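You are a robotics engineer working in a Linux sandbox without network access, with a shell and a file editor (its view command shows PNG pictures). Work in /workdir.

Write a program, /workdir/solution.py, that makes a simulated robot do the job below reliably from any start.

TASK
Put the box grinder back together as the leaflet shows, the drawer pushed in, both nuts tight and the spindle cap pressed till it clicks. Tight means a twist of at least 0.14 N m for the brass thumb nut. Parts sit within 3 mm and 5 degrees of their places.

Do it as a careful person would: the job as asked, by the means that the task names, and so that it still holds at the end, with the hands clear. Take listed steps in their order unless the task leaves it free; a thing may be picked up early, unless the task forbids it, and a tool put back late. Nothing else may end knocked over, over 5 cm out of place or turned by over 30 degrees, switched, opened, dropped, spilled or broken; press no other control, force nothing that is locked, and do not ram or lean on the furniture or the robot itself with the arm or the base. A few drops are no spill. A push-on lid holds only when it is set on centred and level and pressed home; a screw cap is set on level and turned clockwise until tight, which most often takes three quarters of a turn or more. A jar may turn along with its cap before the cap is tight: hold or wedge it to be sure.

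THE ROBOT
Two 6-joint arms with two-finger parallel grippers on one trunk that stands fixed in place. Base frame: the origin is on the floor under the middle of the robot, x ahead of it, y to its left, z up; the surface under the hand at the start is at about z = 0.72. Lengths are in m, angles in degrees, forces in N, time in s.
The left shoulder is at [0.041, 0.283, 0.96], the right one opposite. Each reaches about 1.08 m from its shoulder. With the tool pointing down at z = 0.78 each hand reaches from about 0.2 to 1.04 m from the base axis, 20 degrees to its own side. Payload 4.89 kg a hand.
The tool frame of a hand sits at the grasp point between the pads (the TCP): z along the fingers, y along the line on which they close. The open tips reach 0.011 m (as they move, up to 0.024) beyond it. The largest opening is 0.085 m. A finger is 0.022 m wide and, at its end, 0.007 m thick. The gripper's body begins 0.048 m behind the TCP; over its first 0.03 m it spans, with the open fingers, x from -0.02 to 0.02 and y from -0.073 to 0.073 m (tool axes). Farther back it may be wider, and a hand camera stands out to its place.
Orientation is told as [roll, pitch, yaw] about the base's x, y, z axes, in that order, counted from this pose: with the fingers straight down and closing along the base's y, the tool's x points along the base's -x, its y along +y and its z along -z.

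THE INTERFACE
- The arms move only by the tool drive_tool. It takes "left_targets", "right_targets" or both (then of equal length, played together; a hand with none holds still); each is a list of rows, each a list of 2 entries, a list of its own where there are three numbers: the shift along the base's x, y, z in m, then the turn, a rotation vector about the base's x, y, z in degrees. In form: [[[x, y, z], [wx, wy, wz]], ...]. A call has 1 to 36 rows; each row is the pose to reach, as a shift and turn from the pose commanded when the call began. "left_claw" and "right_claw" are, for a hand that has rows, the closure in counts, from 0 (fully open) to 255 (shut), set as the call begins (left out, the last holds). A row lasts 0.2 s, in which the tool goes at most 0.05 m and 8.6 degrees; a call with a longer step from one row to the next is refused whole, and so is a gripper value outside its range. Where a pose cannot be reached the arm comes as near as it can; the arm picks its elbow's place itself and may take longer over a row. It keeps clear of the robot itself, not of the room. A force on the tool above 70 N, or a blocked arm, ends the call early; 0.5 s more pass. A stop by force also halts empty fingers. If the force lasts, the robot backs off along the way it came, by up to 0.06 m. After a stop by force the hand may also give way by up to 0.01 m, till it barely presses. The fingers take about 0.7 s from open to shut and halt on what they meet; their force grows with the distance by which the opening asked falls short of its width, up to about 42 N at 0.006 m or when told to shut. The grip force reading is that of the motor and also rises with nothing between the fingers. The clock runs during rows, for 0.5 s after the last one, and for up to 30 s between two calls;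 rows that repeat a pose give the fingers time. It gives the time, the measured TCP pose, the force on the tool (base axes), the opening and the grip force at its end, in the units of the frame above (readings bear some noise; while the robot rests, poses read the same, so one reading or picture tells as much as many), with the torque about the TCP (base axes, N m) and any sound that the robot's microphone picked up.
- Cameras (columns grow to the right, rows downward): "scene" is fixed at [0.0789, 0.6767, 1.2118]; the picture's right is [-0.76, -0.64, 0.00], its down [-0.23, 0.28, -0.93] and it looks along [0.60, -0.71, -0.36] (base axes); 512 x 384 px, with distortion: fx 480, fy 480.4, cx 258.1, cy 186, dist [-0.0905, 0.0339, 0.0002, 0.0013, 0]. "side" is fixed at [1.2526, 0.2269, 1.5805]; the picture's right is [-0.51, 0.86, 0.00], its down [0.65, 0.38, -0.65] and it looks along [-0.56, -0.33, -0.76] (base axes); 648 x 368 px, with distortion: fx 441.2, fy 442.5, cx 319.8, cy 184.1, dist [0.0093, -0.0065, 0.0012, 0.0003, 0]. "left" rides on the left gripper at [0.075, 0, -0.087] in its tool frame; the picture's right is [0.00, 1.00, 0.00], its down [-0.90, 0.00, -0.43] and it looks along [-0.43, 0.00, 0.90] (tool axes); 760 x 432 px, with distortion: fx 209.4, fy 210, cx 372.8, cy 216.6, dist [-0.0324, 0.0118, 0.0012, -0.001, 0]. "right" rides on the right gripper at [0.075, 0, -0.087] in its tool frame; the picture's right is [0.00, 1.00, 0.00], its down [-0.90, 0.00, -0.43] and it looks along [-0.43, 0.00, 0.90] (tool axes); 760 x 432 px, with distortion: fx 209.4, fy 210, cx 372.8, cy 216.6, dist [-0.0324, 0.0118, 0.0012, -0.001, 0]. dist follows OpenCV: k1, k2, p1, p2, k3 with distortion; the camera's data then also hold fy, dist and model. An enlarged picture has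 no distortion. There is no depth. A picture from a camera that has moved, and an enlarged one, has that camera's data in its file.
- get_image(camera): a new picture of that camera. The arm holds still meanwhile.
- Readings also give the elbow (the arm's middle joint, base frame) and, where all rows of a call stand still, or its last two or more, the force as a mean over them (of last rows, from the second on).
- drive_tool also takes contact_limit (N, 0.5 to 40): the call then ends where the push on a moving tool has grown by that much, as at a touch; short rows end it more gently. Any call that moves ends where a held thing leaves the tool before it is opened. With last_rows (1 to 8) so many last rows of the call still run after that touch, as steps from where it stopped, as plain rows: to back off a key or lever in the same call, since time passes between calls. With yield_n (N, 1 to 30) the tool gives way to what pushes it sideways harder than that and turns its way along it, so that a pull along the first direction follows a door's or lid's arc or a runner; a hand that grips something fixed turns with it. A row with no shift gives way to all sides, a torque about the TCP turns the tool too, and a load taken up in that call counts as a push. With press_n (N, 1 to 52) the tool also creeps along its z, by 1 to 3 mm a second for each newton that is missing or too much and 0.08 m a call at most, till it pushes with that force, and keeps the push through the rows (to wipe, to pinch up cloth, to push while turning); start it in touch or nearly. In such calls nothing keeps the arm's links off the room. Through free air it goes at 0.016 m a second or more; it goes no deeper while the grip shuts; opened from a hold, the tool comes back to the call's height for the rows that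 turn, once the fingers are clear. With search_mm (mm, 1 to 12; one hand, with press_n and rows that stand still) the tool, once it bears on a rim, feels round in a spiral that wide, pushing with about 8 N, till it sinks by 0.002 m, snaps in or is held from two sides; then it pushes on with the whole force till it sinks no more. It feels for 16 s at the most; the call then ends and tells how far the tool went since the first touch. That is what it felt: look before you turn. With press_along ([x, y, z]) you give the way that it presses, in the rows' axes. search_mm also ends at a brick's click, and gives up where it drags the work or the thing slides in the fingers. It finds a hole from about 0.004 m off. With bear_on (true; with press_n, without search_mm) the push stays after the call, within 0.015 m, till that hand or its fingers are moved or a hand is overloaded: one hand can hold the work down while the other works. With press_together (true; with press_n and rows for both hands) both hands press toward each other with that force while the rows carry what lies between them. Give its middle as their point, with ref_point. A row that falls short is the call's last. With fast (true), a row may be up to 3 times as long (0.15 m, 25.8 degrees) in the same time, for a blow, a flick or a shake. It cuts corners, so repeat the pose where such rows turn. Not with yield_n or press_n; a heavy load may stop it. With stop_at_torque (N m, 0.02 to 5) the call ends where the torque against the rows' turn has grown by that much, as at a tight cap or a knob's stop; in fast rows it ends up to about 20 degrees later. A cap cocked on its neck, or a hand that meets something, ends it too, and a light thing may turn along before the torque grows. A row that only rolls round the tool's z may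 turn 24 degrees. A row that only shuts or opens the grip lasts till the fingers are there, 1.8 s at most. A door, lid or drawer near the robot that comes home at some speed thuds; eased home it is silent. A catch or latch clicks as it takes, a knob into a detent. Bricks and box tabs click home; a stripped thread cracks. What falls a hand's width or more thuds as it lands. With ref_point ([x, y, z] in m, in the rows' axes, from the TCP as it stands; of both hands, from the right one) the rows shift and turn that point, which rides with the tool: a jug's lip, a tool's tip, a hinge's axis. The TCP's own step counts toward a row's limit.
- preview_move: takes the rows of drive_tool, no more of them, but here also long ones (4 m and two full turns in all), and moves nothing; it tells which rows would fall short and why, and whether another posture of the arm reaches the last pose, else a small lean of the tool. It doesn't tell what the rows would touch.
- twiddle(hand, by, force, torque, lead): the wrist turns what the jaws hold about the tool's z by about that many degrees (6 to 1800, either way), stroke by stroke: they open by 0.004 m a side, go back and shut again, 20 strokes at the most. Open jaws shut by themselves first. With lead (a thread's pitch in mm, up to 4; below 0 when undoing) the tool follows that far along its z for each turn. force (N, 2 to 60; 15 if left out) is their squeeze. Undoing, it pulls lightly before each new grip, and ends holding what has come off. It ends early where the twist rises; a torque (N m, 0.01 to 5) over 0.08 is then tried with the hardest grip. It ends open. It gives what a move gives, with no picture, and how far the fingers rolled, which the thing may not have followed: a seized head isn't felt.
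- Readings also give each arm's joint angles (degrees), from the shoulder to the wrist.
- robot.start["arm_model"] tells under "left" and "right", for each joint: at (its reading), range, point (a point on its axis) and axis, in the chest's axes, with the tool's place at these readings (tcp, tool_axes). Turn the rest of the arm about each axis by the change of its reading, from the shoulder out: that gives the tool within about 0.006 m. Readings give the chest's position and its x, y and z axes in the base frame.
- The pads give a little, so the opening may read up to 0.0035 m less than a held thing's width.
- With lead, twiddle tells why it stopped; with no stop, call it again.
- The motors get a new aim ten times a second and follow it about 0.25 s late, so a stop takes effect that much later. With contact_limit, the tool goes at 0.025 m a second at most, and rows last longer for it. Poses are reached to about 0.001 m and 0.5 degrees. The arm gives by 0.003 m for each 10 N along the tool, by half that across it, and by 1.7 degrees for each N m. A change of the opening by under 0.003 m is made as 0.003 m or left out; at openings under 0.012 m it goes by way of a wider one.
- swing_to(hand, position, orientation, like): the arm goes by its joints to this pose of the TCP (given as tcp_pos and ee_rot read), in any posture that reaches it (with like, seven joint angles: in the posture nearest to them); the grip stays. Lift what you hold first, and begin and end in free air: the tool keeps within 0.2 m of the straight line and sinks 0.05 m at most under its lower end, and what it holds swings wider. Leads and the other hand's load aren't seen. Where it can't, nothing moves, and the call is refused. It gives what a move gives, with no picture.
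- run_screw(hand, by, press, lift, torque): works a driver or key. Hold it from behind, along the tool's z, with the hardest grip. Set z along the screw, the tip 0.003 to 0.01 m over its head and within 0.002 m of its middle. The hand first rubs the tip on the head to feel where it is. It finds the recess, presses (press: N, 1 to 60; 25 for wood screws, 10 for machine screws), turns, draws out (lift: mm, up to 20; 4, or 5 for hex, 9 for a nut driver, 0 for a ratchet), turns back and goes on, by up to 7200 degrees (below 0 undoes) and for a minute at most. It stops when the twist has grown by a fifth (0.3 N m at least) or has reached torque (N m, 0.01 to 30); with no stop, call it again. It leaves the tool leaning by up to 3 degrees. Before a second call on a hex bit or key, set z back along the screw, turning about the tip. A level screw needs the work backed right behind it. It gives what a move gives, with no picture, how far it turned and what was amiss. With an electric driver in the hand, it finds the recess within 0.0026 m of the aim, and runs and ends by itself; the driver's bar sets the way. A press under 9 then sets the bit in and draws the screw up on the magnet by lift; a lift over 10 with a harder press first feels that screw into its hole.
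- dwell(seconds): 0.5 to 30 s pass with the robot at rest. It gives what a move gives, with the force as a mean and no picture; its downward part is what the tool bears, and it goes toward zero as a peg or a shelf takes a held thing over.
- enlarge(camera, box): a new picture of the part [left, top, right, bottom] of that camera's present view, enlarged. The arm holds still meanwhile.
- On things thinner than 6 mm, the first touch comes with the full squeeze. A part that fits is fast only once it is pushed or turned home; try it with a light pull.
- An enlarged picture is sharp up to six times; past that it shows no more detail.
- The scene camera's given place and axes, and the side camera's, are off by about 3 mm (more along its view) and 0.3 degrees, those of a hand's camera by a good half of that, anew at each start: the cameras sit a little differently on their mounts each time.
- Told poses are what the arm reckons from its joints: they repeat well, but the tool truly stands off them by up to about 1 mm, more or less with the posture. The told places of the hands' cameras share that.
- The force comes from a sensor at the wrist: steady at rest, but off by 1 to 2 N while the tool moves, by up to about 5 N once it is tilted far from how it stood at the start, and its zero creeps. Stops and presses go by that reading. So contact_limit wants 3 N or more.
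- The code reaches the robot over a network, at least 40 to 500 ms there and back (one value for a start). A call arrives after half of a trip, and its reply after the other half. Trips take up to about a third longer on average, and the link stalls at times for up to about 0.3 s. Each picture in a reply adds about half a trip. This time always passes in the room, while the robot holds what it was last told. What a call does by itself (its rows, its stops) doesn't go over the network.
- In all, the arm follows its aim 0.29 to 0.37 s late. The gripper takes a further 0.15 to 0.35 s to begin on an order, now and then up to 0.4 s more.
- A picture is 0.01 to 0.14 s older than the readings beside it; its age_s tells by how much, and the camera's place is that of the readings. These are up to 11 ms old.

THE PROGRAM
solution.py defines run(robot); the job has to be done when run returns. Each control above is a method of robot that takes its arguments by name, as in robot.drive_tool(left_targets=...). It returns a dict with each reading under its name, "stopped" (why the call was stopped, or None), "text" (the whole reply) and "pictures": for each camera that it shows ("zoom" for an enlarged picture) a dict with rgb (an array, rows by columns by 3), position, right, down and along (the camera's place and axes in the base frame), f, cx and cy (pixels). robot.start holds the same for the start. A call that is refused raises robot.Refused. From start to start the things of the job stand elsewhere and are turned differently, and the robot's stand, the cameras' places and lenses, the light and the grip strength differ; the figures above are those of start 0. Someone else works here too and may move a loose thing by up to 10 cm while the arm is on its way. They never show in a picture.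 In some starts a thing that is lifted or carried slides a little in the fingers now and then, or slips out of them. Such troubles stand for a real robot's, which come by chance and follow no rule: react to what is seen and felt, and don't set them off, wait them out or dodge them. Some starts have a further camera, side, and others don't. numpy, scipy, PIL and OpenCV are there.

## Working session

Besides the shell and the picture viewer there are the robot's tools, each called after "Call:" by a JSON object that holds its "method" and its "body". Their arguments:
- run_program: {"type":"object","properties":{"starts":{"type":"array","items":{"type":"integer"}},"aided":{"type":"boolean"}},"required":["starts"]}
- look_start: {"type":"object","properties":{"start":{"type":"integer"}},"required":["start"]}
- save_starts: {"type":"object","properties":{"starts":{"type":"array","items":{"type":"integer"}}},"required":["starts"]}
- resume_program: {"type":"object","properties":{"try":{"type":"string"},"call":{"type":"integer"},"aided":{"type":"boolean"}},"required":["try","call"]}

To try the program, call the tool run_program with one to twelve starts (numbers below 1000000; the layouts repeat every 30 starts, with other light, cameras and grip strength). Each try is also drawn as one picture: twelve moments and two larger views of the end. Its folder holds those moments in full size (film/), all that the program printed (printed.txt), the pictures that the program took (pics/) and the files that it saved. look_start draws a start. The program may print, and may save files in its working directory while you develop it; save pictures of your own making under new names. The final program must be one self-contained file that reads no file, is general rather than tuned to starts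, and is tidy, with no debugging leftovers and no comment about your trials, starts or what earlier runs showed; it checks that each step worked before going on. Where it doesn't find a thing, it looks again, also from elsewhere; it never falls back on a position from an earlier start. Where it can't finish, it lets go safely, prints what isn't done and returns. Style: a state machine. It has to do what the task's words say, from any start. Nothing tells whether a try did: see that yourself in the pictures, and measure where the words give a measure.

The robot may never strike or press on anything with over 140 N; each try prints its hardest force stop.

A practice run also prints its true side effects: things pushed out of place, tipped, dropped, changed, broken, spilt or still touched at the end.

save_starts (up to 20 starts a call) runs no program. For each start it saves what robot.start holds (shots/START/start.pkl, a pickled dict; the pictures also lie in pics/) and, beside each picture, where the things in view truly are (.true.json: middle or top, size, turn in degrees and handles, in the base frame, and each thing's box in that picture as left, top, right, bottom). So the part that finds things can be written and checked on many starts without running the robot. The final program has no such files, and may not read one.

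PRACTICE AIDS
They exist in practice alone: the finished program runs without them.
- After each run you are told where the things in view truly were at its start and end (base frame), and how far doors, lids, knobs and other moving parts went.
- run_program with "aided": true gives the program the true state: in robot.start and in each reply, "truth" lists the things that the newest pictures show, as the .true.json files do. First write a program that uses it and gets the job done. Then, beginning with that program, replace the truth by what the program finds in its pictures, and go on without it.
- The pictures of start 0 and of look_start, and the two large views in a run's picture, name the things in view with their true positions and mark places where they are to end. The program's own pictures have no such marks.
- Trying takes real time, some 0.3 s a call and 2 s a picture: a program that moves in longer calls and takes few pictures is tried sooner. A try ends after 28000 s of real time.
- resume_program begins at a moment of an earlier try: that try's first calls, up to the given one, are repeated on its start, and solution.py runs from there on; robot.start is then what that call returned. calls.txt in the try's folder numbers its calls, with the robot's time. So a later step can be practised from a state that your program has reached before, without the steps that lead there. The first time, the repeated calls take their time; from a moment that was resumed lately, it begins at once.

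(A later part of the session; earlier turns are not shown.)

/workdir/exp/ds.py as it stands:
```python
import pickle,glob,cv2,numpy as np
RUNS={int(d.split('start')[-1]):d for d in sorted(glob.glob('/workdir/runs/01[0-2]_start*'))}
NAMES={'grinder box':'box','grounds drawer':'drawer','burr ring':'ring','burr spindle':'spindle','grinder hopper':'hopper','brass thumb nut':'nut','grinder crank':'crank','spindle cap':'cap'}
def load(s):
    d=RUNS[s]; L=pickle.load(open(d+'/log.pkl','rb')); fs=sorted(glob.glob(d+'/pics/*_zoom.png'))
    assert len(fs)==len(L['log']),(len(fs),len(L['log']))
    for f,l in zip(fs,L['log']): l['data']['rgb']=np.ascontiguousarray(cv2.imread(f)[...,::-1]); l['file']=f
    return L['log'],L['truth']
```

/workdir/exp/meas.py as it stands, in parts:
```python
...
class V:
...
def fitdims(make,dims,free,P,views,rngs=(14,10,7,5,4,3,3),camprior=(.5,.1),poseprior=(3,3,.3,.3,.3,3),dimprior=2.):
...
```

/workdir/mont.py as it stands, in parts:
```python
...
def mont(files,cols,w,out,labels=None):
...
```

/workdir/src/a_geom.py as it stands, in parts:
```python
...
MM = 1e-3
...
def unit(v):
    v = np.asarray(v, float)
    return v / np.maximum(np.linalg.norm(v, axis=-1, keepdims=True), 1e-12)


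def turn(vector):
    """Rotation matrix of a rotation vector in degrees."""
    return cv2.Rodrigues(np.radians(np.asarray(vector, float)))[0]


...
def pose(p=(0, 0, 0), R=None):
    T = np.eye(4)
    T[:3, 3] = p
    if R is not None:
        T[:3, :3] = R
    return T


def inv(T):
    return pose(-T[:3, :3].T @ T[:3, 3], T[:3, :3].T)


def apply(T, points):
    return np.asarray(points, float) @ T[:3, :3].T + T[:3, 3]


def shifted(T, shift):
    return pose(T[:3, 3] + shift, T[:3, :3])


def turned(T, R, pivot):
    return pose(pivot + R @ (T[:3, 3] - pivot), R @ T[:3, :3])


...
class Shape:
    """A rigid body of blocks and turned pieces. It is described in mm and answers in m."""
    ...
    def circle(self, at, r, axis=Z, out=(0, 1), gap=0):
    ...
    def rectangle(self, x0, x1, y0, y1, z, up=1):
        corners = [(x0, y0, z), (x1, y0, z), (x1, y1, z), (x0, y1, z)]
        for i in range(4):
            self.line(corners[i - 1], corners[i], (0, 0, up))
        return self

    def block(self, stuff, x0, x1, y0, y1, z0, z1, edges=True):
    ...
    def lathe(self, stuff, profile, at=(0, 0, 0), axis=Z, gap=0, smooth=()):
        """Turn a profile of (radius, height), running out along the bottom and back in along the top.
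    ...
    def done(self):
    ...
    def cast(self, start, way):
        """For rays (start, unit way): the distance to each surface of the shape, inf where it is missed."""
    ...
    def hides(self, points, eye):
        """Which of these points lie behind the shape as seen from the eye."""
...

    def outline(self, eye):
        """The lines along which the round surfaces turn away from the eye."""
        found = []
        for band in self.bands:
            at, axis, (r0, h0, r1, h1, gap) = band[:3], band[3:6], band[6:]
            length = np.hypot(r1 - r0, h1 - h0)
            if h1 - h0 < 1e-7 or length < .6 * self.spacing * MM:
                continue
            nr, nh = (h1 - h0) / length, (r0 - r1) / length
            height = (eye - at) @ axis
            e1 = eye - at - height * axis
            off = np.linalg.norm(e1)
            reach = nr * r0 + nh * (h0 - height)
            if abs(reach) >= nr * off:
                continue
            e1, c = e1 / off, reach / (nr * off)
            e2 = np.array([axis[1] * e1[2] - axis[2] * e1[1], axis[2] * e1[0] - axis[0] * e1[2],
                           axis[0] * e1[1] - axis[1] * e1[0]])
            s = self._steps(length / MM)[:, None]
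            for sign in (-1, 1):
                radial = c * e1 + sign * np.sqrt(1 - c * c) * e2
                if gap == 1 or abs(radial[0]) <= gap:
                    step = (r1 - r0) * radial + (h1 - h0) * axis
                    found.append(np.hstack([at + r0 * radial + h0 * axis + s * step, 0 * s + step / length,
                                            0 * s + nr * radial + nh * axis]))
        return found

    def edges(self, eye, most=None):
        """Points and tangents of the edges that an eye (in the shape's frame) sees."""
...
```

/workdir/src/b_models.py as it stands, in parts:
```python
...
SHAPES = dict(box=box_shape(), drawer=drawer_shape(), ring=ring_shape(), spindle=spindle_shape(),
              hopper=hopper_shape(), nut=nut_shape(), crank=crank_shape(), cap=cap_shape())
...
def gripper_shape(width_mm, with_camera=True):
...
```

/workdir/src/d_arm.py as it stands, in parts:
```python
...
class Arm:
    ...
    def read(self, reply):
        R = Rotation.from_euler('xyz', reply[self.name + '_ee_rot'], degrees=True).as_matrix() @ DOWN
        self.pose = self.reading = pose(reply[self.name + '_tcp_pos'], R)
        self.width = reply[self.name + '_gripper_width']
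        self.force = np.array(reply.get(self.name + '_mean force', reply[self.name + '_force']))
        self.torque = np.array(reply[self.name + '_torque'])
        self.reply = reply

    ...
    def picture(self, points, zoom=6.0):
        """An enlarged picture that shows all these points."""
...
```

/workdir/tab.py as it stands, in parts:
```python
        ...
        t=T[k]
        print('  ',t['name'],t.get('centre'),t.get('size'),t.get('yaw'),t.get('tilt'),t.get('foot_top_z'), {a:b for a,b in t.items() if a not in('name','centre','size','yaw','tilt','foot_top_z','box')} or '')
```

View /workdir/v/a.png

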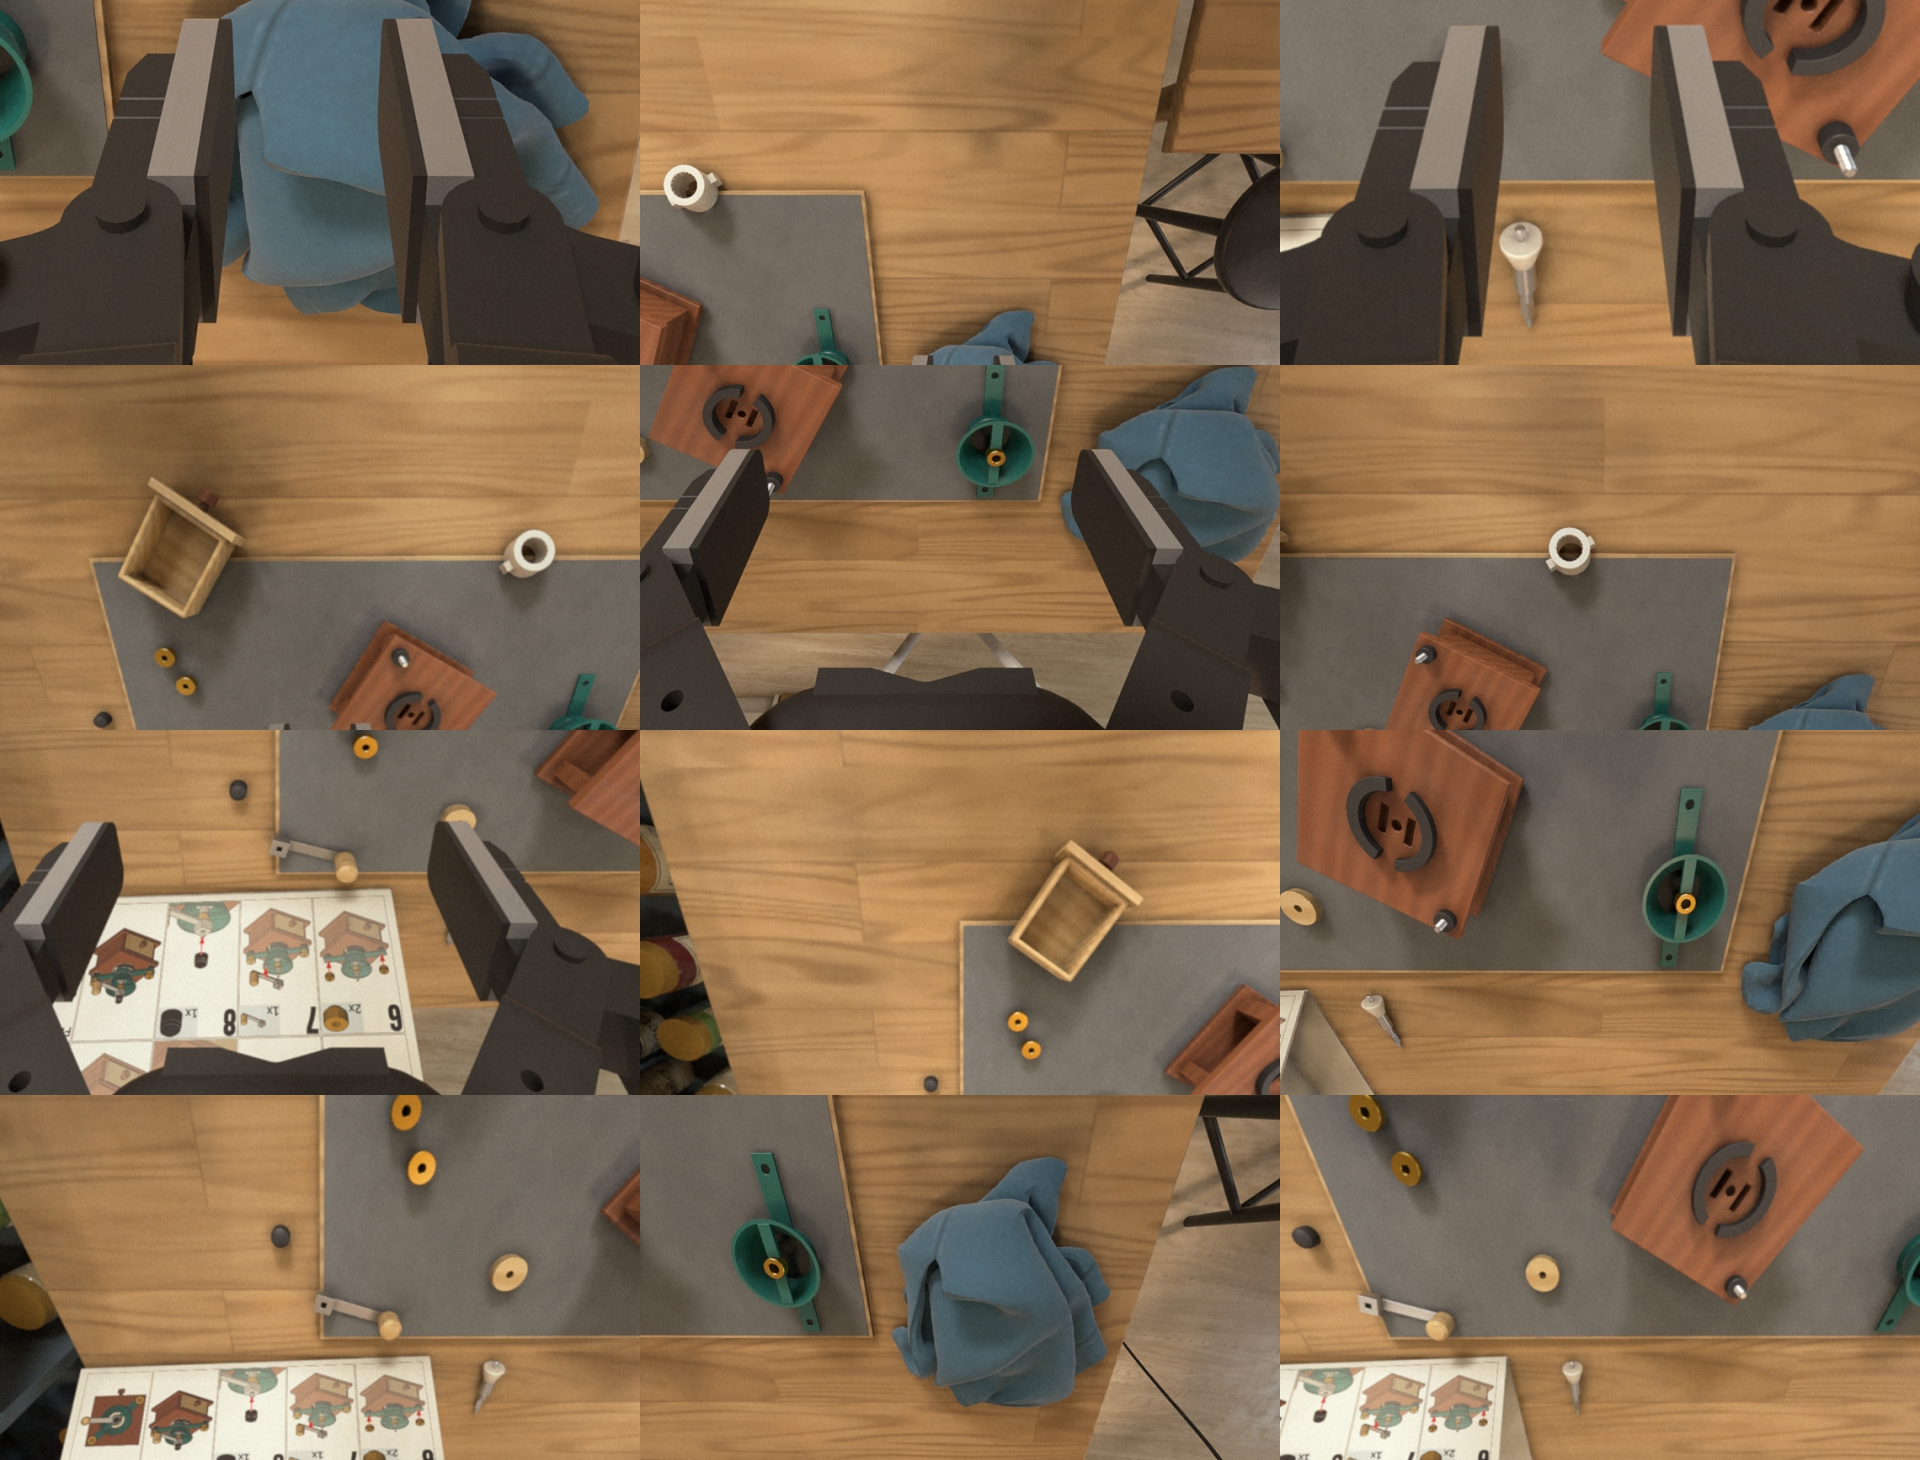

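View /workdir/v/b.png

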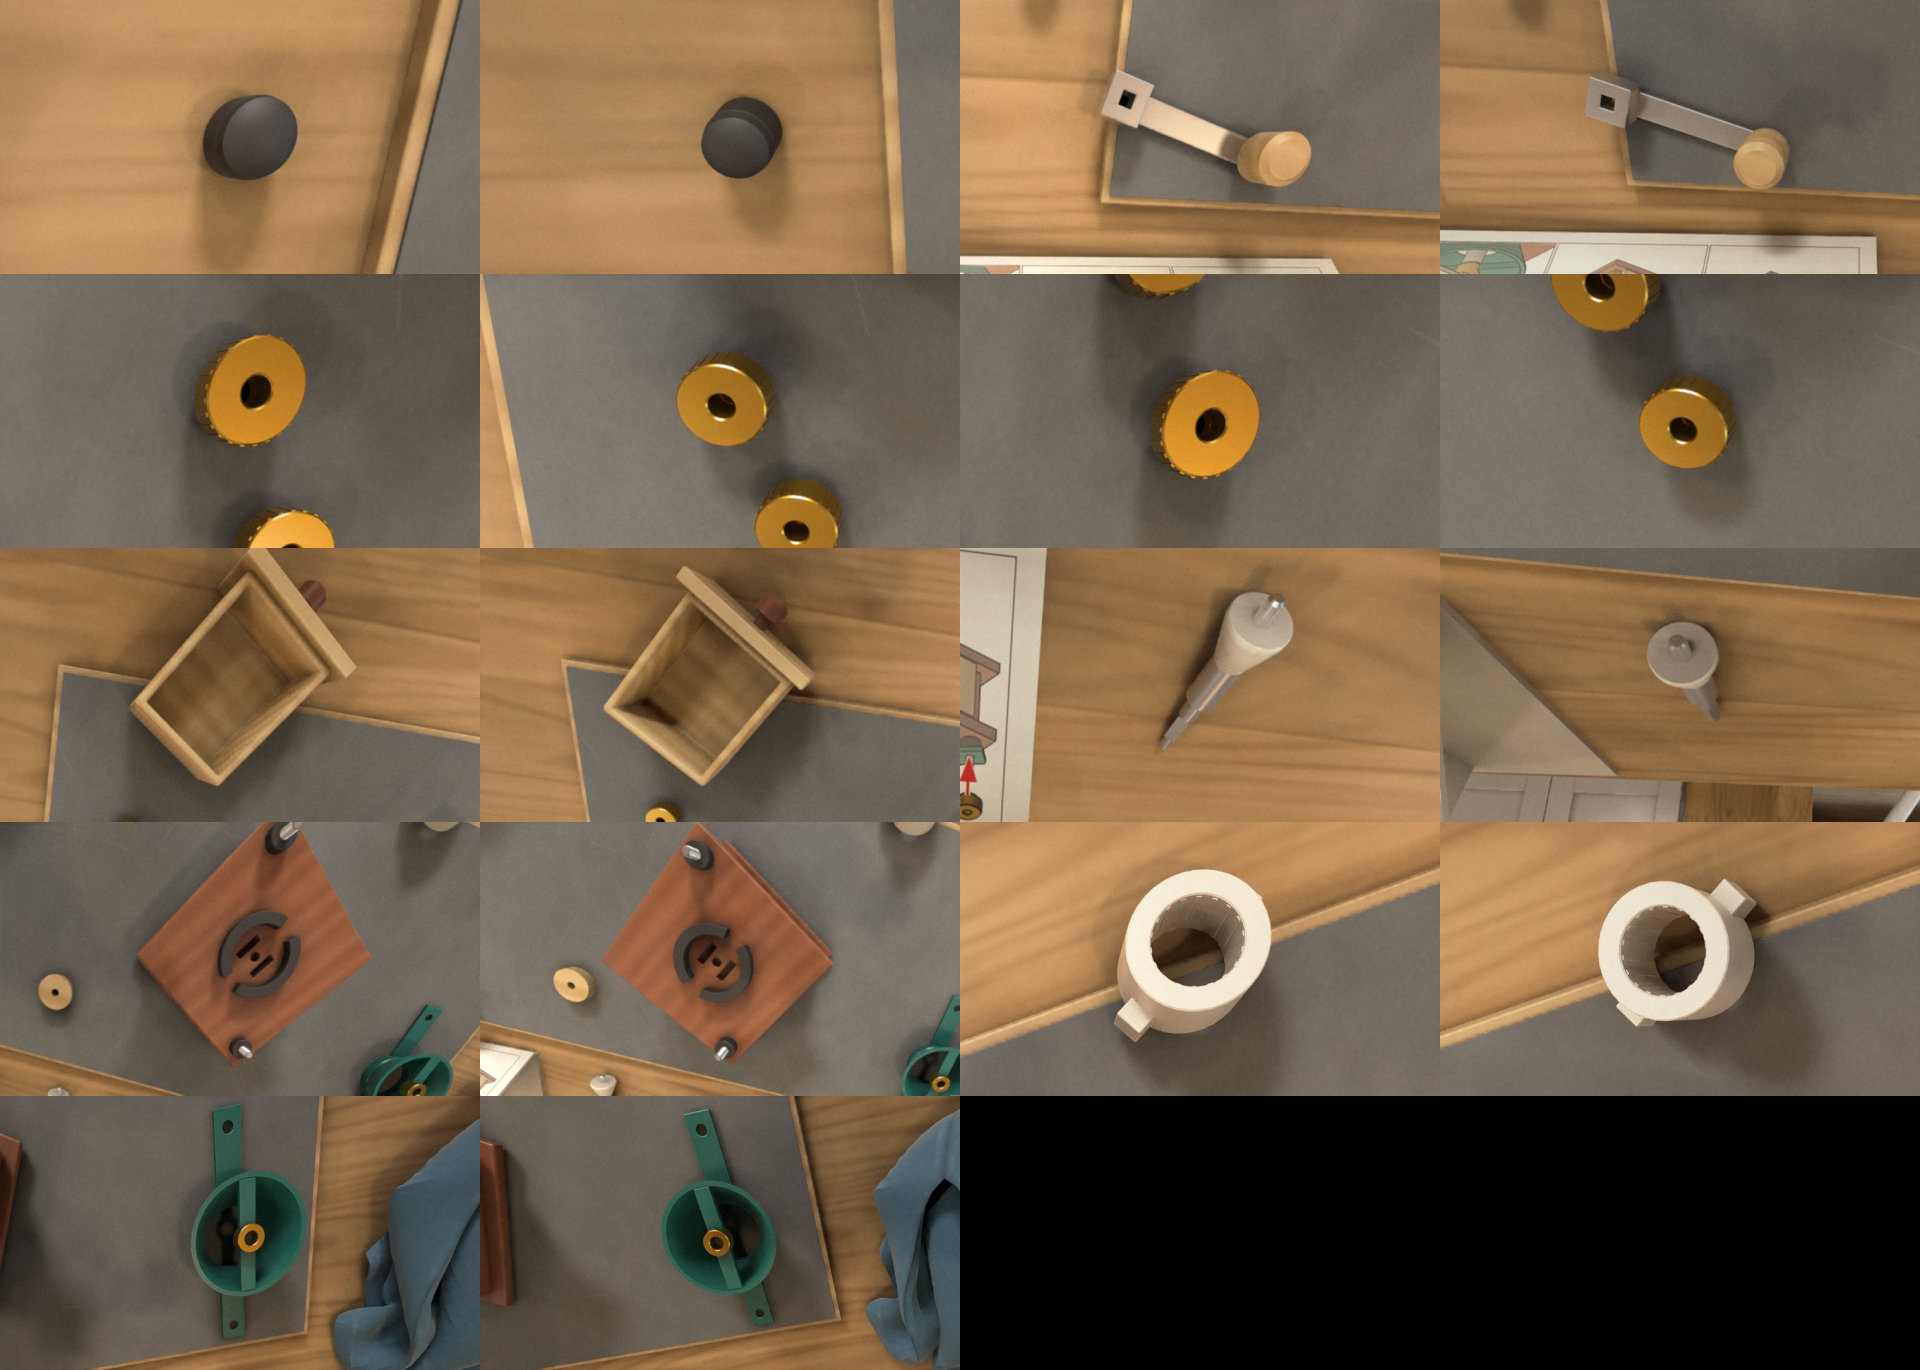

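```bash
cd /workdir && python3 - <<'E'
import sys; sys.path[:0]=['exp','.']
from ds import *; from mont import mont
fs=[];lb=[]
for s in sorted(RUNS):
    log,tr=load(s); sv=[l for l in log if l['tag']=='survey']
    fs+=[sv[1]['file'],sv[7]['file']]; lb+=[str(s)]*2
mont(fs,4,480,'v/a.png',lb)
E
```

```text
(no output)
```

View /workdir/v/a.png

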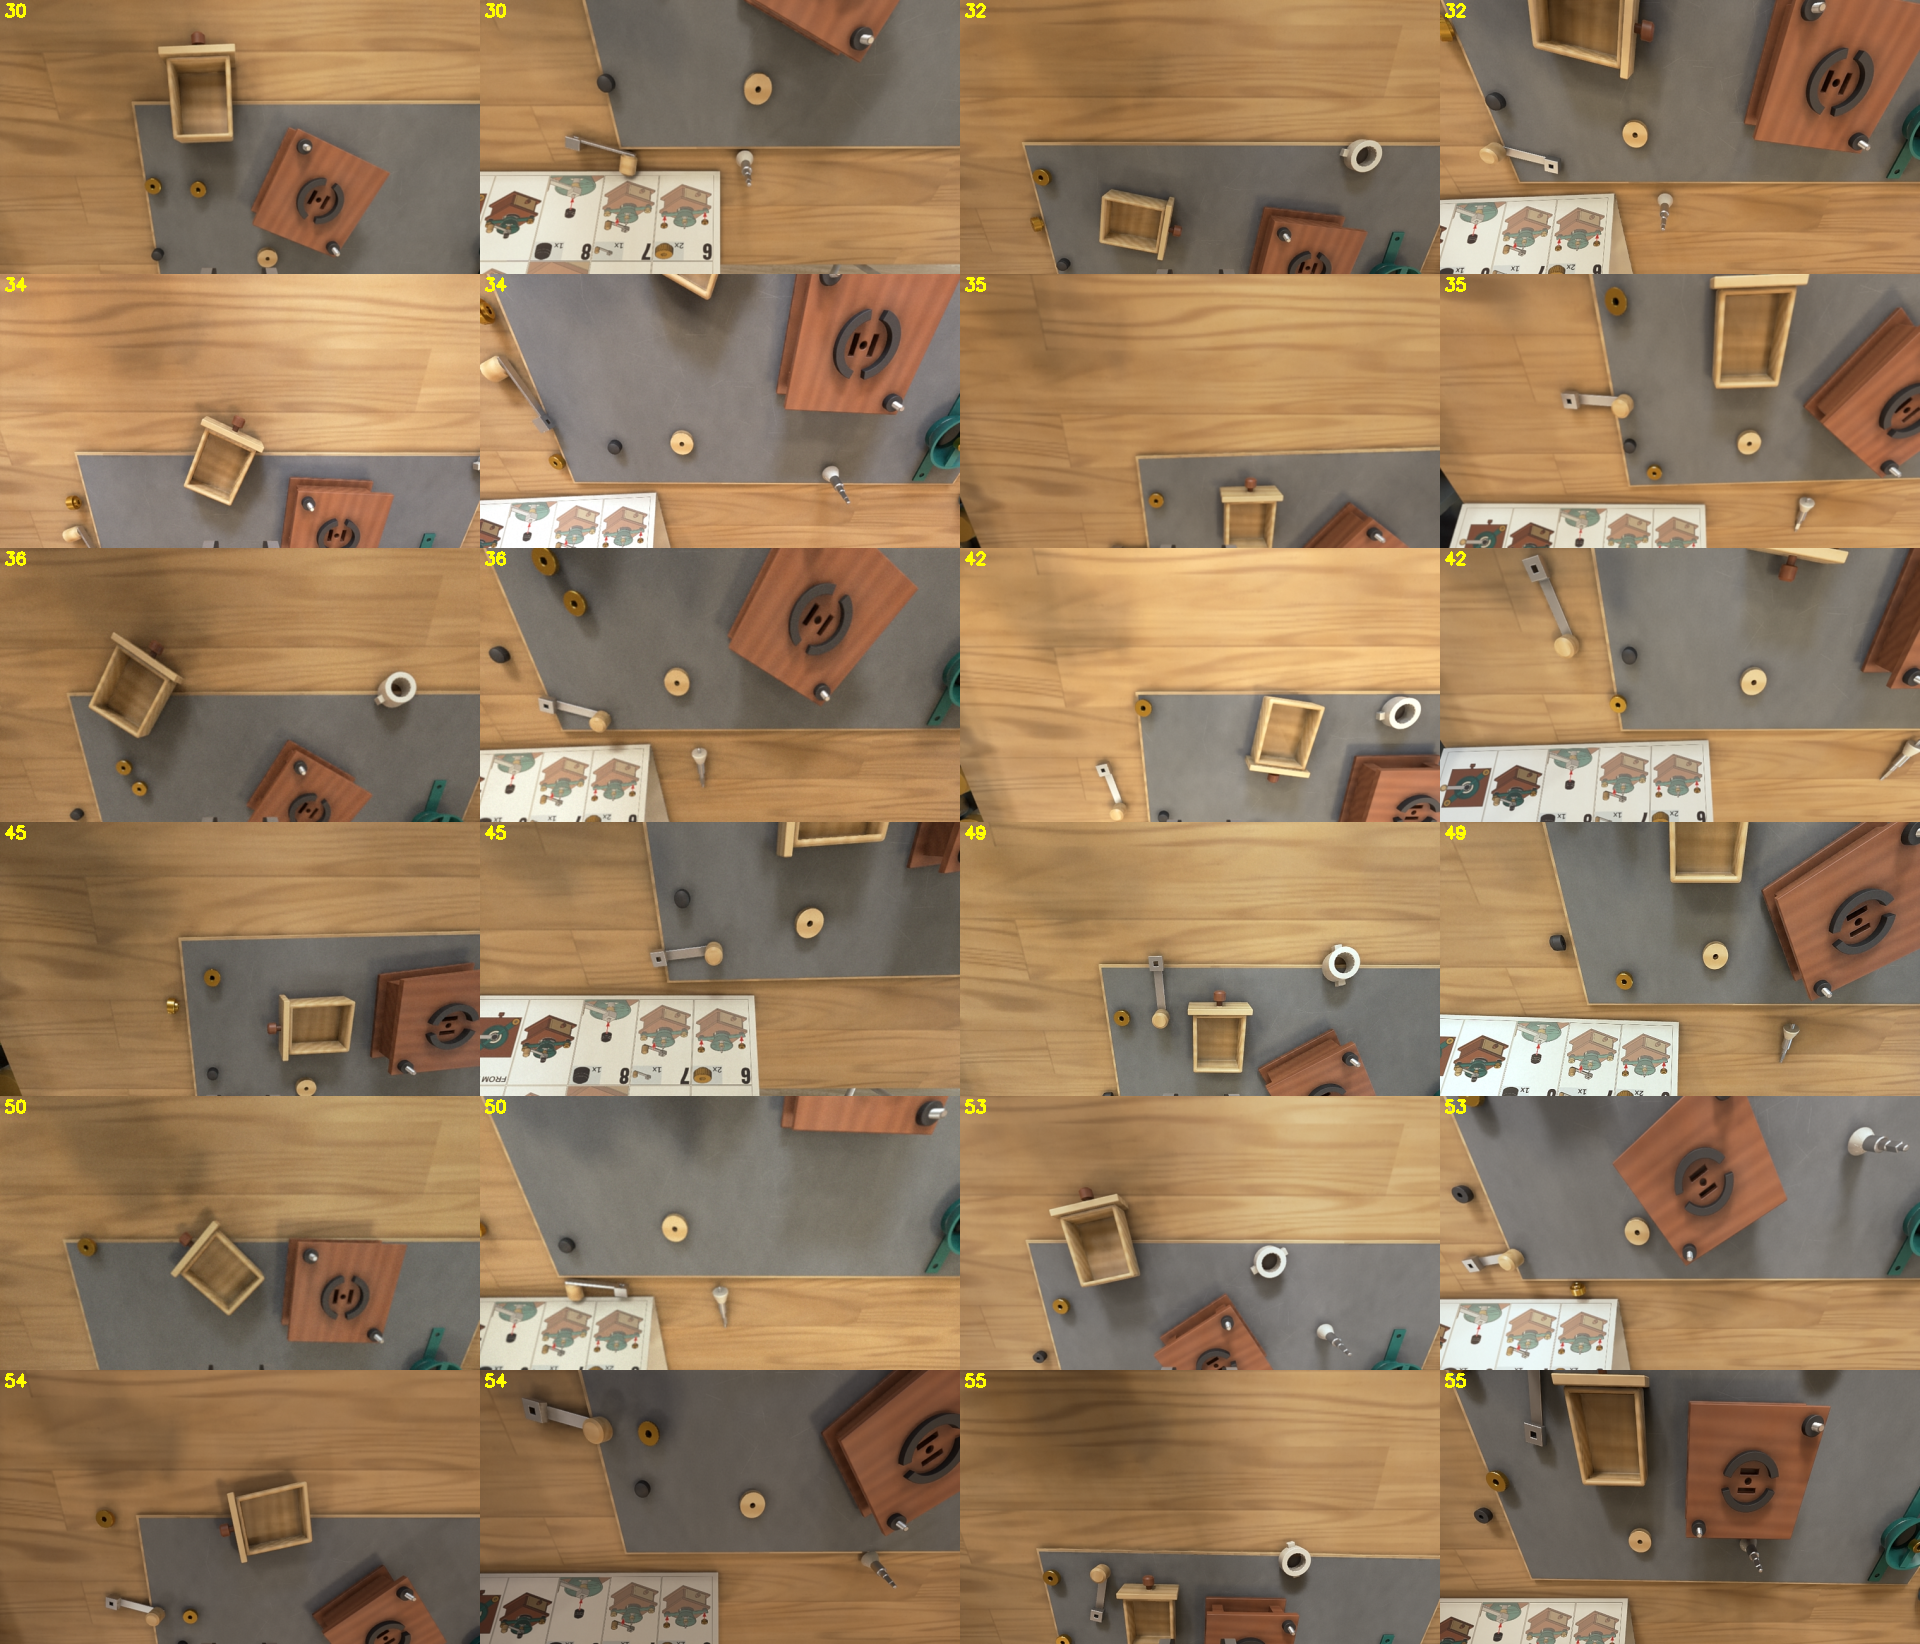

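```bash
cd /workdir && cat > src/c_vision.py <<'E'


# ---------------------------------------------------------------- pictures

class View:
    """A picture, with the place of its camera and the solids that may stand in its way."""

    def __init__(self, data, camera, solids, tint):
        self.rgb, self.f, self.centre = data['rgb'], data['f'], np.array([data['cx'], data['cy']])
        self.camera, self.solids, self.tint = camera, solids, tint
        self.size = np.array(self.rgb.shape[1::-1])
        self.log = cv2.GaussianBlur(np.log(self.rgb.astype(np.float32) + 12), (0, 0), .8)

    @property
    def eye(self):
        return self.camera[:3, 3]

    def project(self, points):
        q = (points - self.eye) @ self.camera[:3, :3]
        return q[..., :2] / np.maximum(q[..., 2:], 1e-3) * self.f + self.centre

    def on_plane(self, uv, height):
        way = np.concatenate([(uv - self.centre) / self.f, np.ones_like(uv[..., :1])], -1) @ self.camera[:3, :3].T
        return self.eye + way * (height - self.eye[2]) / np.minimum(way[..., 2:], -1e-3)

    def pixel(self, point):
        """The size of a pixel at a point."""
        return abs((point - self.eye) @ self.camera[:3, 2]) / self.f

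    def within(self, uv, margin=3):
        return ((uv > margin) & (uv < self.size - 1 - margin)).all(-1)

    def sees(self, points, others=()):
        seen = self.within(self.project(points))
        for shape, T in (*self.solids, *others):
            seen[seen] = ~shape.hides(apply(inv(T), points[seen]), apply(inv(T), self.eye))
        return seen

    def edge_points(self, shape, T, others=(), most=500):
        """The points of a shape's edges that show here, their pixels, and the edges' normals in the picture."""
        points, tangents = shape.edges(apply(inv(T), self.eye), most)
        points, tangents = apply(T, points), tangents @ T[:3, :3].T
        seen = self.sees(points, others)
        points, tangents = points[seen], tangents[seen]
        uv = self.project(points)
        return points, uv, unit(self.project(points + 1e-4 * tangents) - uv)[:, ::-1] * [1, -1]

    def find_edges(self, uv, normals, reach):
        """How far along its normal the likeliest edge lies from each pixel, and how clear it is (0 to 1)."""
        steps = np.arange(-reach - 1.5, reach + 1.6, .5)
        across = uv[:, None] + steps[:, None] * normals[:, None]
        profile = sum(sample(self.log, across + k * normals[:, None, ::-1] * [1, -1]) for k in (-2, 0, 2)) / 3
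        slope = np.linalg.norm(profile[:, 2:] - profile[:, :-2], axis=2)
        peak = (slope[:, 1:-1] >= slope[:, 2:]) & (slope[:, 1:-1] > slope[:, :-2])
        merit = peak * np.minimum(slope[:, 1:-1], .25) * np.exp(-2 * (steps[2:-2] / reach) ** 2)
        i, j = np.arange(len(uv)), merit.argmax(1)
        a, b, c = slope[i, j], slope[i, j + 1], slope[i, j + 2]
        offset = steps[j + 2] + .25 * (a - c) / np.minimum(a - 2 * b + c, -1e-6)
        return np.clip(offset, -reach, reach), np.clip((b - .02) / .08, 0, 1) * peak[i, j]


def sample(image, uv):
    uv = uv.astype(np.float32)
    return cv2.remap(image, uv[..., 0], uv[..., 1], cv2.INTER_LINEAR, borderMode=cv2.BORDER_REPLICATE)


def fit(shape, T, views, doubt, reach, others=(), wobble=.3, rounds=6):
    """Move a shape till its edges lie on those in the pictures.
    doubt: how far off T may be, along and about the base's axes (mm, degrees); reach: the same for its edges (mm);
    wobble: how far each camera may stand off its told place (mm)."""
    total = np.zeros(6 + 3 * len(views))
    firmness = np.array([*doubt] + [wobble] * 3 * len(views), float) ** -2
    for k in range(rounds):
        rows, gaps, clear, scales = [], [], [], []
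        pivot = apply(T, shape.middle)
        for i, view in enumerate(views):
            shift = total[6 + 3 * i:9 + 3 * i] * MM
            points, uv, normals = view.edge_points(shape, shifted(T, shift), others)
            if len(points) < 6:
                continue
            pixels = max(3, min(40, reach * MM / view.pixel(pivot)) * .62 ** k)
            gap, weight = view.find_edges(uv, normals, pixels)
            slope = np.stack([((view.project(points + 1e-2 * MM * e) - uv) * normals).sum(1) / 1e-2 for e in (X, Y, Z)], 1)
            row = np.zeros((len(points), len(total)))
            row[:, :3] = row[:, 6 + 3 * i:9 + 3 * i] = slope
            row[:, 3:6] = np.radians(np.cross((points - pivot - shift) / MM, slope))
            rows.append(row), gaps.append(gap), clear.append(weight), scales.append(0 * gap + pixels / 3.5)
        if not rows:
            break
        J, gap, clear, scale = np.vstack(rows), np.hstack(gaps), np.hstack(clear), np.hstack(scales)
        step = np.zeros(len(total))
        for _ in range(6):
            weight = clear / (1 + ((gap - J @ step) / scale) ** 2) / (6 * scale ** 2)
            step = np.linalg.solve(J.T @ (J * weight[:, None]) + np.diag(firmness), J.T @ (weight * gap) - firmness * total)
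        total += step
        T = shifted(turned(T, turn(step[3:6]), pivot), step[:3] * MM)
    return T
E
python3 - <<'E'
s=open('src/a_geom.py').read()
s=s.replace('''    def outline(self, eye):''','''    def face(self, eye, n=16):
        """Points spread evenly over what an eye sees of the shape, and what each is made of."""
        ahead = unit(self.middle - eye)
        e1 = unit(np.cross(ahead, [.53, .31, .79]))
        a, b = (np.mgrid[:n, :n].reshape(2, -1, 1) * 2 + 1 - n) / n * self.radius
        way = unit(self.middle + a * e1 + b * np.cross(ahead, e1) - eye)
        depth = self.cast(eye + 0 * way, way)
        hit = np.isfinite(depth.min(1))
        return eye + way[hit] * depth[hit].min(1, keepdims=True), self.stuff[depth[hit].argmin(1)]

    def outline(self, eye):''')
open('src/a_geom.py','w').write(s)
E
cat > exp/vl.py <<'E'
import sys,glob,time; sys.path[:0]=['/workdir/exp','/workdir']
exec(''.join(open(f).read() for f in sorted(glob.glob('/workdir/src/[a-z]_*.py'))))
from ds import *; from mont import mont
np.set_printoptions(precision=2,suppress=True,linewidth=170)
def mk(l,mount=None,tint=None):
    v=View(l['data'],l['tool']@(l['told'] if mount is None else mount),[(gripper_shape(round(l['width']/MM),False),l['tool'])],tint); v.l=l; return v
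def draw(v,items,scale=1,col=(255,255,0)):
    im=cv2.resize(v.rgb[...,::-1],None,fx=scale,fy=scale)
    for sh,P in items:
        for u in v.edge_points(sh,P,most=2000)[1]: cv2.circle(im,tuple(np.round(((u+.5)*scale-.5)*8).astype(int)),7,col,-1,cv2.LINE_AA,3)
    return im
def crop(v,items,size=300):
    sh,P=items[0]; c=apply(P,sh.middle); u=v.project(c); r=sh.radius*1.25/v.pixel(c); k=size/2/r
    M=np.array([[k,0,size/2-k*u[0]],[0,k,size/2-k*u[1]]]); im=cv2.warpAffine(v.rgb[...,::-1],M,(size,size))
    for sh,P in items:
        for u in v.edge_points(sh,P,most=2000)[1]: cv2.circle(im,tuple(np.round((M@[*u,1])*8).astype(int)),5,(255,255,0),-1,cv2.LINE_AA,3)
    return im
def tpose(t):
    k=NAMES[t['name']]; c=np.array(t['centre']); R=turn(t['yaw']*Z); p=np.array([c[0],c[1],t['foot_top_z'][0]])
    if k=='crank': p-=R[:,0]*.0375
    return pose(p,R)
E
cat > exp/c1.py <<'E'
exec(open('exp/vl.py').read())
import collections
S=collections.defaultdict(list); ims=[]
def feat(v,uv):
    c=sample(v.log,uv[None])[0]; return np.stack([c[:,0]-c[:,1],c[:,1]-c[:,2],c[:,1]],1)
for s in sorted(RUNS):
    log,tr=load(s); ref={}
    hop=np.array([t for t in tr if 'hopper' in t['name']][0]['centre']); bc=hop-[.06,.245,0]
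    for h in('left','right'):
        T=[];B=[]
        for l in log:
            if l['tag']=='survey' and l['hand']==h:
                v=mk(l); uv=np.mgrid[5:755:6,5:430:6].reshape(2,-1).T.astype(float); P=v.on_plane(uv,.725); f=feat(v,uv)
                on=(np.abs(P-bc)[:,:2]<[.14,.3]).all(1); tb=(P[:,0]<bc[0]-.16)&(np.abs(P[:,1]-bc[1])<.4)
                T.append(f[tb]);B.append(f[on])
        T=np.vstack(T);B=np.vstack(B); ref[h]=np.median(B,0)
        print(s,h,'board',ref[h],'table-board',np.median(T,0)-ref[h],[np.median(b,0)[2].round(2) for b in [feat(mk(l),uv) for l in log if l['tag']=='survey' and l['hand']==h]])
        S['table'].append(T[::20]-ref[h]); S['board'].append(B[::20]-ref[h])
    for t in tr:
        if t['name'] not in NAMES or t['tilt']>1: continue
        k=NAMES[t['name']]; vs=[mk(l) for l in log if l['tag']==k and np.linalg.norm(l['seed']-t['centre'])<.015]
        P=fit(SHAPES[k],tpose(t),vs,(3,3,3,.3,.3,2),4,wobble=1)
        for v in vs:
            p,m=SHAPES[k].face(apply(inv(P),v.eye),24); p=apply(P,p); ok=v.sees(p); f=feat(v,v.project(p[ok]))-ref[v.l['hand']]
            for j in set(m[ok]): S[f'{"walnut pine black steel white green brass".split()[j]} {k}'].append(f[m[ok]==j])
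for k in sorted(S):
    a=np.vstack(S[k]); print(f'{k:16s}',len(a),*[np.percentile(a[:,j],[5,25,50,75,95]) for j in range(3)])
pickle.dump(dict(S),open('exp/colours.pkl','wb'))
E
time python3 exp/c1.py
```

```text
30 left board [0.03 0.08 4.76] table-board [0.19 0.29 0.28] [np.float32(4.91), np.float32(4.8), np.float32(4.79), np.float32(4.81)]
30 right board [0.06 0.09 4.74] table-board [0.2  0.3  0.22] [np.float32(4.82), np.float32(4.87), np.float32(4.85), np.float32(4.88)]
32 left board [0.06 0.1  4.73] table-board [0.18 0.28 0.38] [np.float32(5.01), np.float32(5.02), np.float32(4.73), np.float32(4.89)]
32 right board [0.08 0.12 4.72] table-board [0.2  0.31 0.27] [np.float32(4.82), np.float32(5.0), np.float32(4.81), np.float32(4.81)]
34 left board [0.06 0.05 4.78] table-board [0.16 0.26 0.38] [np.float32(4.91), np.float32(5.16), np.float32(4.81), np.float32(4.9)]
34 right board [0.06 0.05 4.93] table-board [0.19 0.3  0.2 ] [np.float32(5.08), np.float32(5.09), np.float32(5.03), np.float32(4.94)]
35 left board [0.08 0.09 4.96] table-board [0.17 0.29 0.32] [np.float32(5.26), np.float32(5.24), np.float32(4.96), np.float32(5.06)]
35 right board [0.08 0.11 4.82] table-board [0.18 0.29 0.26] [np.float32(4.96), np.float32(4.98), np.float32(4.92), np.float32(4.9)]
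36 left board [0.08 0.1  4.65] table-board [0.19 0.29 0.32] [np.float32(4.84), np.float32(4.85), np.float32(4.69), np.float32(4.73)]
36 right board [0.06 0.09 4.74] table-board [0.2  0.31 0.21] [np.float32(4.77), np.float32(4.96), np.float32(4.86), np.float32(4.8)]
42 left board [0.08 0.1  4.81] table-board [0.17 0.29 0.38] [np.float32(5.12), np.float32(5.11), np.float32(4.87), np.float32(4.81)]
42 right board [0.04 0.08 4.9 ] table-board [0.18 0.3  0.33] [np.float32(5.14), np.float32(5.03), np.float32(4.91), np.float32(4.95)]
45 left board [0.06 0.11 4.65] table-board [0.2  0.28 0.32] [np.float32(4.8), np.float32(4.8), np.float32(4.78), np.float32(4.7)]
45 right board [0.04 0.07 4.68] table-board [0.2  0.3  0.24] [np.float32(4.77), np.float32(4.73), np.float32(4.86), np.float32(4.88)]
49 left board [0.03 0.05 4.81] table-board [0.19 0.3  0.36] [np.float32(4.97), np.float32(5.13), np.float32(4.82), np.float32(4.94)]
49 right board [0.02 0.07 4.81] table-board [0.19 0.3  0.27] [np.float32(5.02), np.float32(4.97), np.float32(4.95), np.float32(4.91)]
50 left board [0.01 0.05 4.78] table-board [0.17 0.28 0.3 ] [np.float32(4.93), np.float32(4.95), np.float32(4.85), np.float32(4.87)]
50 right board [0.03 0.08 4.83] table-board [0.2  0.3  0.12] [np.float32(4.8), np.float32(4.9), np.float32(4.91), np.float32(4.93)]
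53 left board [0.06 0.05 4.89] table-board [0.16 0.3  0.32] [np.float32(4.93), np.float32(5.19), np.float32(4.93), np.float32(4.97)]
53 right board [0.03 0.04 4.82] table-board [0.2  0.31 0.25] [np.float32(4.95), np.float32(5.04), np.float32(4.88), np.float32(4.9)]
54 left board [0.09 0.07 4.58] table-board [0.19 0.29 0.32] [np.float32(4.85), np.float32(4.76), np.float32(4.6), np.float32(4.62)]
54 right board [0.08 0.09 4.58] table-board [0.2  0.3  0.25] [np.float32(4.71), np.float32(4.69), np.float32(4.6), np.float32(4.61)]
55 left board [-0.    0.02  4.77] table-board [0.19 0.3  0.33] [np.float32(4.9), np.float32(5.07), np.float32(4.77), np.float32(4.81)]
55 right board [0.07 0.09 4.61] table-board [0.2  0.31 0.23] [np.float32(4.79), np.float32(4.78), np.float32(4.68), np.float32(4.69)]
black box        705 [0.   0.02 0.04 0.1  0.26] [-0.05 -0.01  0.01  0.04  0.14] [-1.17 -0.7  -0.47 -0.37 -0.28]
black cap        5854 [-0.05 -0.01  0.01  0.03  0.07] [-0.08 -0.04 -0.02  0.01  0.06] [-1.01 -0.75 -0.58 -0.45 -0.24]
board            13784 [-0.03 -0.01  0.    0.03  0.37] [-0.04 -0.01  0.    0.06  0.28] [-0.48 -0.12  0.    0.06  0.15]
brass hopper     157 [-0.08  0.1   0.24  0.29  0.32] [0.4  0.57 0.79 0.92 0.99] [-1.13 -0.59 -0.09  0.11  0.32]
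brass nut        14101 [0.09 0.23 0.28 0.3  0.36] [0.27 0.68 0.88 0.95 1.  ] [-1.21 -0.11  0.12  0.25  0.51]
green hopper     2469 [-0.85 -0.74 -0.58 -0.46 -0.26] [-0.01  0.03  0.06  0.09  0.14] [-0.91 -0.55 -0.21 -0.01  0.12]
pine crank       390 [0.09 0.13 0.15 0.17 0.21] [0.2  0.25 0.28 0.31 0.34] [-0.11  0.12  0.32  0.41  0.5 ]
pine drawer      4210 [0.07 0.14 0.2  0.22 0.25] [0.18 0.25 0.32 0.37 0.44] [-0.33 -0.09  0.06  0.3   0.52]
steel box        64 [-0.07 -0.05  0.    0.05  0.08] [-0.09 -0.07 -0.02  0.03  0.08] [-0.17  0.09  0.3   0.55  0.73]
steel crank      663 [-0.02  0.03  0.05  0.07  0.13] [-0.04  0.03  0.05  0.08  0.17] [-0.34  0.04  0.22  0.41  0.67]
steel spindle    397 [-0.05  0.    0.04  0.1   0.18] [-0.04 -0.    0.03  0.09  0.26] [-0.4  -0.16 -0.05  0.16  0.61]
table            8118 [0.14 0.17 0.19 0.2  0.22] [0.25 0.28 0.29 0.31 0.34] [0.02 0.2  0.29 0.37 0.45]
walnut box       5457 [0.3  0.35 0.36 0.38 0.4 ] [0.17 0.22 0.24 0.26 0.29] [-0.55 -0.26 -0.13 -0.04  0.06]
walnut drawer    119 [0.11 0.31 0.35 0.38 0.42] [0.05 0.15 0.23 0.27 0.35] [-0.81 -0.47 -0.31 -0.2  -0.07]
white ring       3218 [-0.06 -0.03 -0.    0.02  0.08] [-0.02 -0.    0.02  0.06  0.11] [-0.31  0.21  0.61  0.72  0.8 ]
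white spindle    312 [-0.04  0.    0.03  0.09  0.39] [-0.02  0.02  0.06  0.12  0.3 ] [-0.41  0.03  0.29  0.47  0.63]
real	0m6.942s
user	0m7.016s
sys	0m0.080s
```

```bash
cd /workdir && cat > exp/c2.py <<'E'
exec(open('exp/vl.py').read())
import meas
# washer, board, leaflet and shorts
def washer(r=15,h=8,ri=3.2): return Shape(1.5).lathe(1,[(ri,0),(r,0),(r,h),(ri,h)]).done()
def board(a=150,b=310,rim=3,h=9): return Shape(8).block(1,-a,a,-b,b,0,h).rectangle(rim-a,a-rim,rim-b,b-rim,h).done()
ims=[]
for s,uv in[(36,(1543-1280,1274-1095)),(42,((1753-1440)*4/3,(681-548)*4/3))]:
    log,tr=load(s); sv=[mk(l) for l in log if l['tag']=='survey']; p=sv[7].on_plane(np.array(uv)*760/640,.737); print(p)
    vs=[meas.V(l['data']) for l in log if mk(l).sees(p[None])[0]]; print(len(vs))
    d,P,C=meas.fitdims(washer,dict(r=15,h=8,ri=3.2),['r','h','ri'],pose((p[0],p[1],.729)),vs,camprior=(1,.15))
    ims.append(meas.draw(vs[-1],[(washer(**d),P)],C[-1]))
    hop=np.array([t for t in tr if 'hopper' in t['name']][0]['centre']); bc=hop-[.06,.245,0]; bc[2]=.72
    vs=[meas.V(l['data']) for l in log if l['tag']=='survey']
    d,P,C=meas.fitdims(board,dict(a=150,b=310,rim=3,h=9),['a','b','rim'],pose(bc),vs,(4,3,3,3),camprior=(1,.15),poseprior=(3,3,.3,.1,.1,1))
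    ims.append(meas.draw(vs[6],[(board(**d),P)],C[6]))
    v=sv[6]; c=sample(v.log,np.mgrid[320:480:4,180:330:4].T.astype(float)).reshape(-1,3) 
    if s==36: print('blue',np.percentile(np.stack([c[:,0]-c[:,1],c[:,1]-c[:,2],c[:,1]],1)-[.08,.1,4.65],[5,50,95],0))
mont(ims,2,760,'v/a.png')
log,tr=load(49); print([t for t in tr if t['name'] not in NAMES])
E
python3 exp/c2.py; python3 - <<'E'
import json,glob
seen=set()
for f in sorted(glob.glob('/workdir/shots/*/pics/*.true.json')):
    d=json.load(open(f)); d=d if isinstance(d,list) else d.get('things',d)
    for t in d:
        if t['name']=='leaflet' and (k:=(tuple(t['centre']),t['yaw'],tuple(t['size']))) not in seen: seen.add(k); print(f.split('/')[3],k)
E
```

```text
[ 0.84 -0.19  0.74]
5
r=16.19 h=6.90? ri=2.78 | pose [ 0.64 -0.73  0.04  0.01 -0.01 -0.  ]
a=150.33? b=309.74? rim=3.64 | pose [-0.32  0.5  -0.03 -0.01  0.01  0.17]
blue [[-0.33 -0.19 -0.41]
 [-0.27 -0.15 -0.02]
 [-0.16 -0.08  0.12]]
[ 0.84 -0.04  0.74]
7
r=15.98 h=10.17 ri=2.87 | pose [ 1.83 -0.06  0.1   0.01 -0.01 -0.  ]
a=149.95? b=310.39 rim=3.48 | pose [-0.92  0.39  0.01 -0.01  0.01 -0.01]
[{'name': 'sandwich press switch', 'centre': [0.67, -0.709, 0.928], 'handles': [[0.67, -0.707, 0.921]], 'moves': 'turns', 'axis': [-1.0, 0.0, 0.0], 'pivot': [0.67, -0.711, 0.928], 'now': -7.0, 'shut_open': [-7.0, 7.0]}, {'name': 'grey work board', 'centre': [0.765, 0.03, 0.73], 'size': [0.62, 0.3, 0.02], 'yaw': -90.0, 'tilt': 0, 'foot_top_z': [0.72, 0.74]}, {'name': 'leaflet', 'centre': [1.034, -0.356, 0.853], 'size': [0.42, 0.193, 0.265], 'yaw': -92.0, 'tilt': 0, 'foot_top_z': [0.72, 0.985]}, {'name': 'sandwich press plate', 'centre': [0.78, -0.823, 0.993], 'handles': [[0.78, -0.663, 0.985]], 'moves': 'turns', 'axis': [1.0, 0.0, 0.0], 'pivot': [0.78, -0.964, 0.971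], 'now': -0.0, 'shut_open': [0.0, 100.0]}]
0 ((0.995, -0.35, 0.853), -90.0, (0.42, 0.193, 0.265))
15 ((0.995, -0.3, 0.853), -90.0, (0.42, 0.193, 0.265))
20 ((1.047, -0.452, 0.853), -89.0, (0.42, 0.193, 0.265))
```

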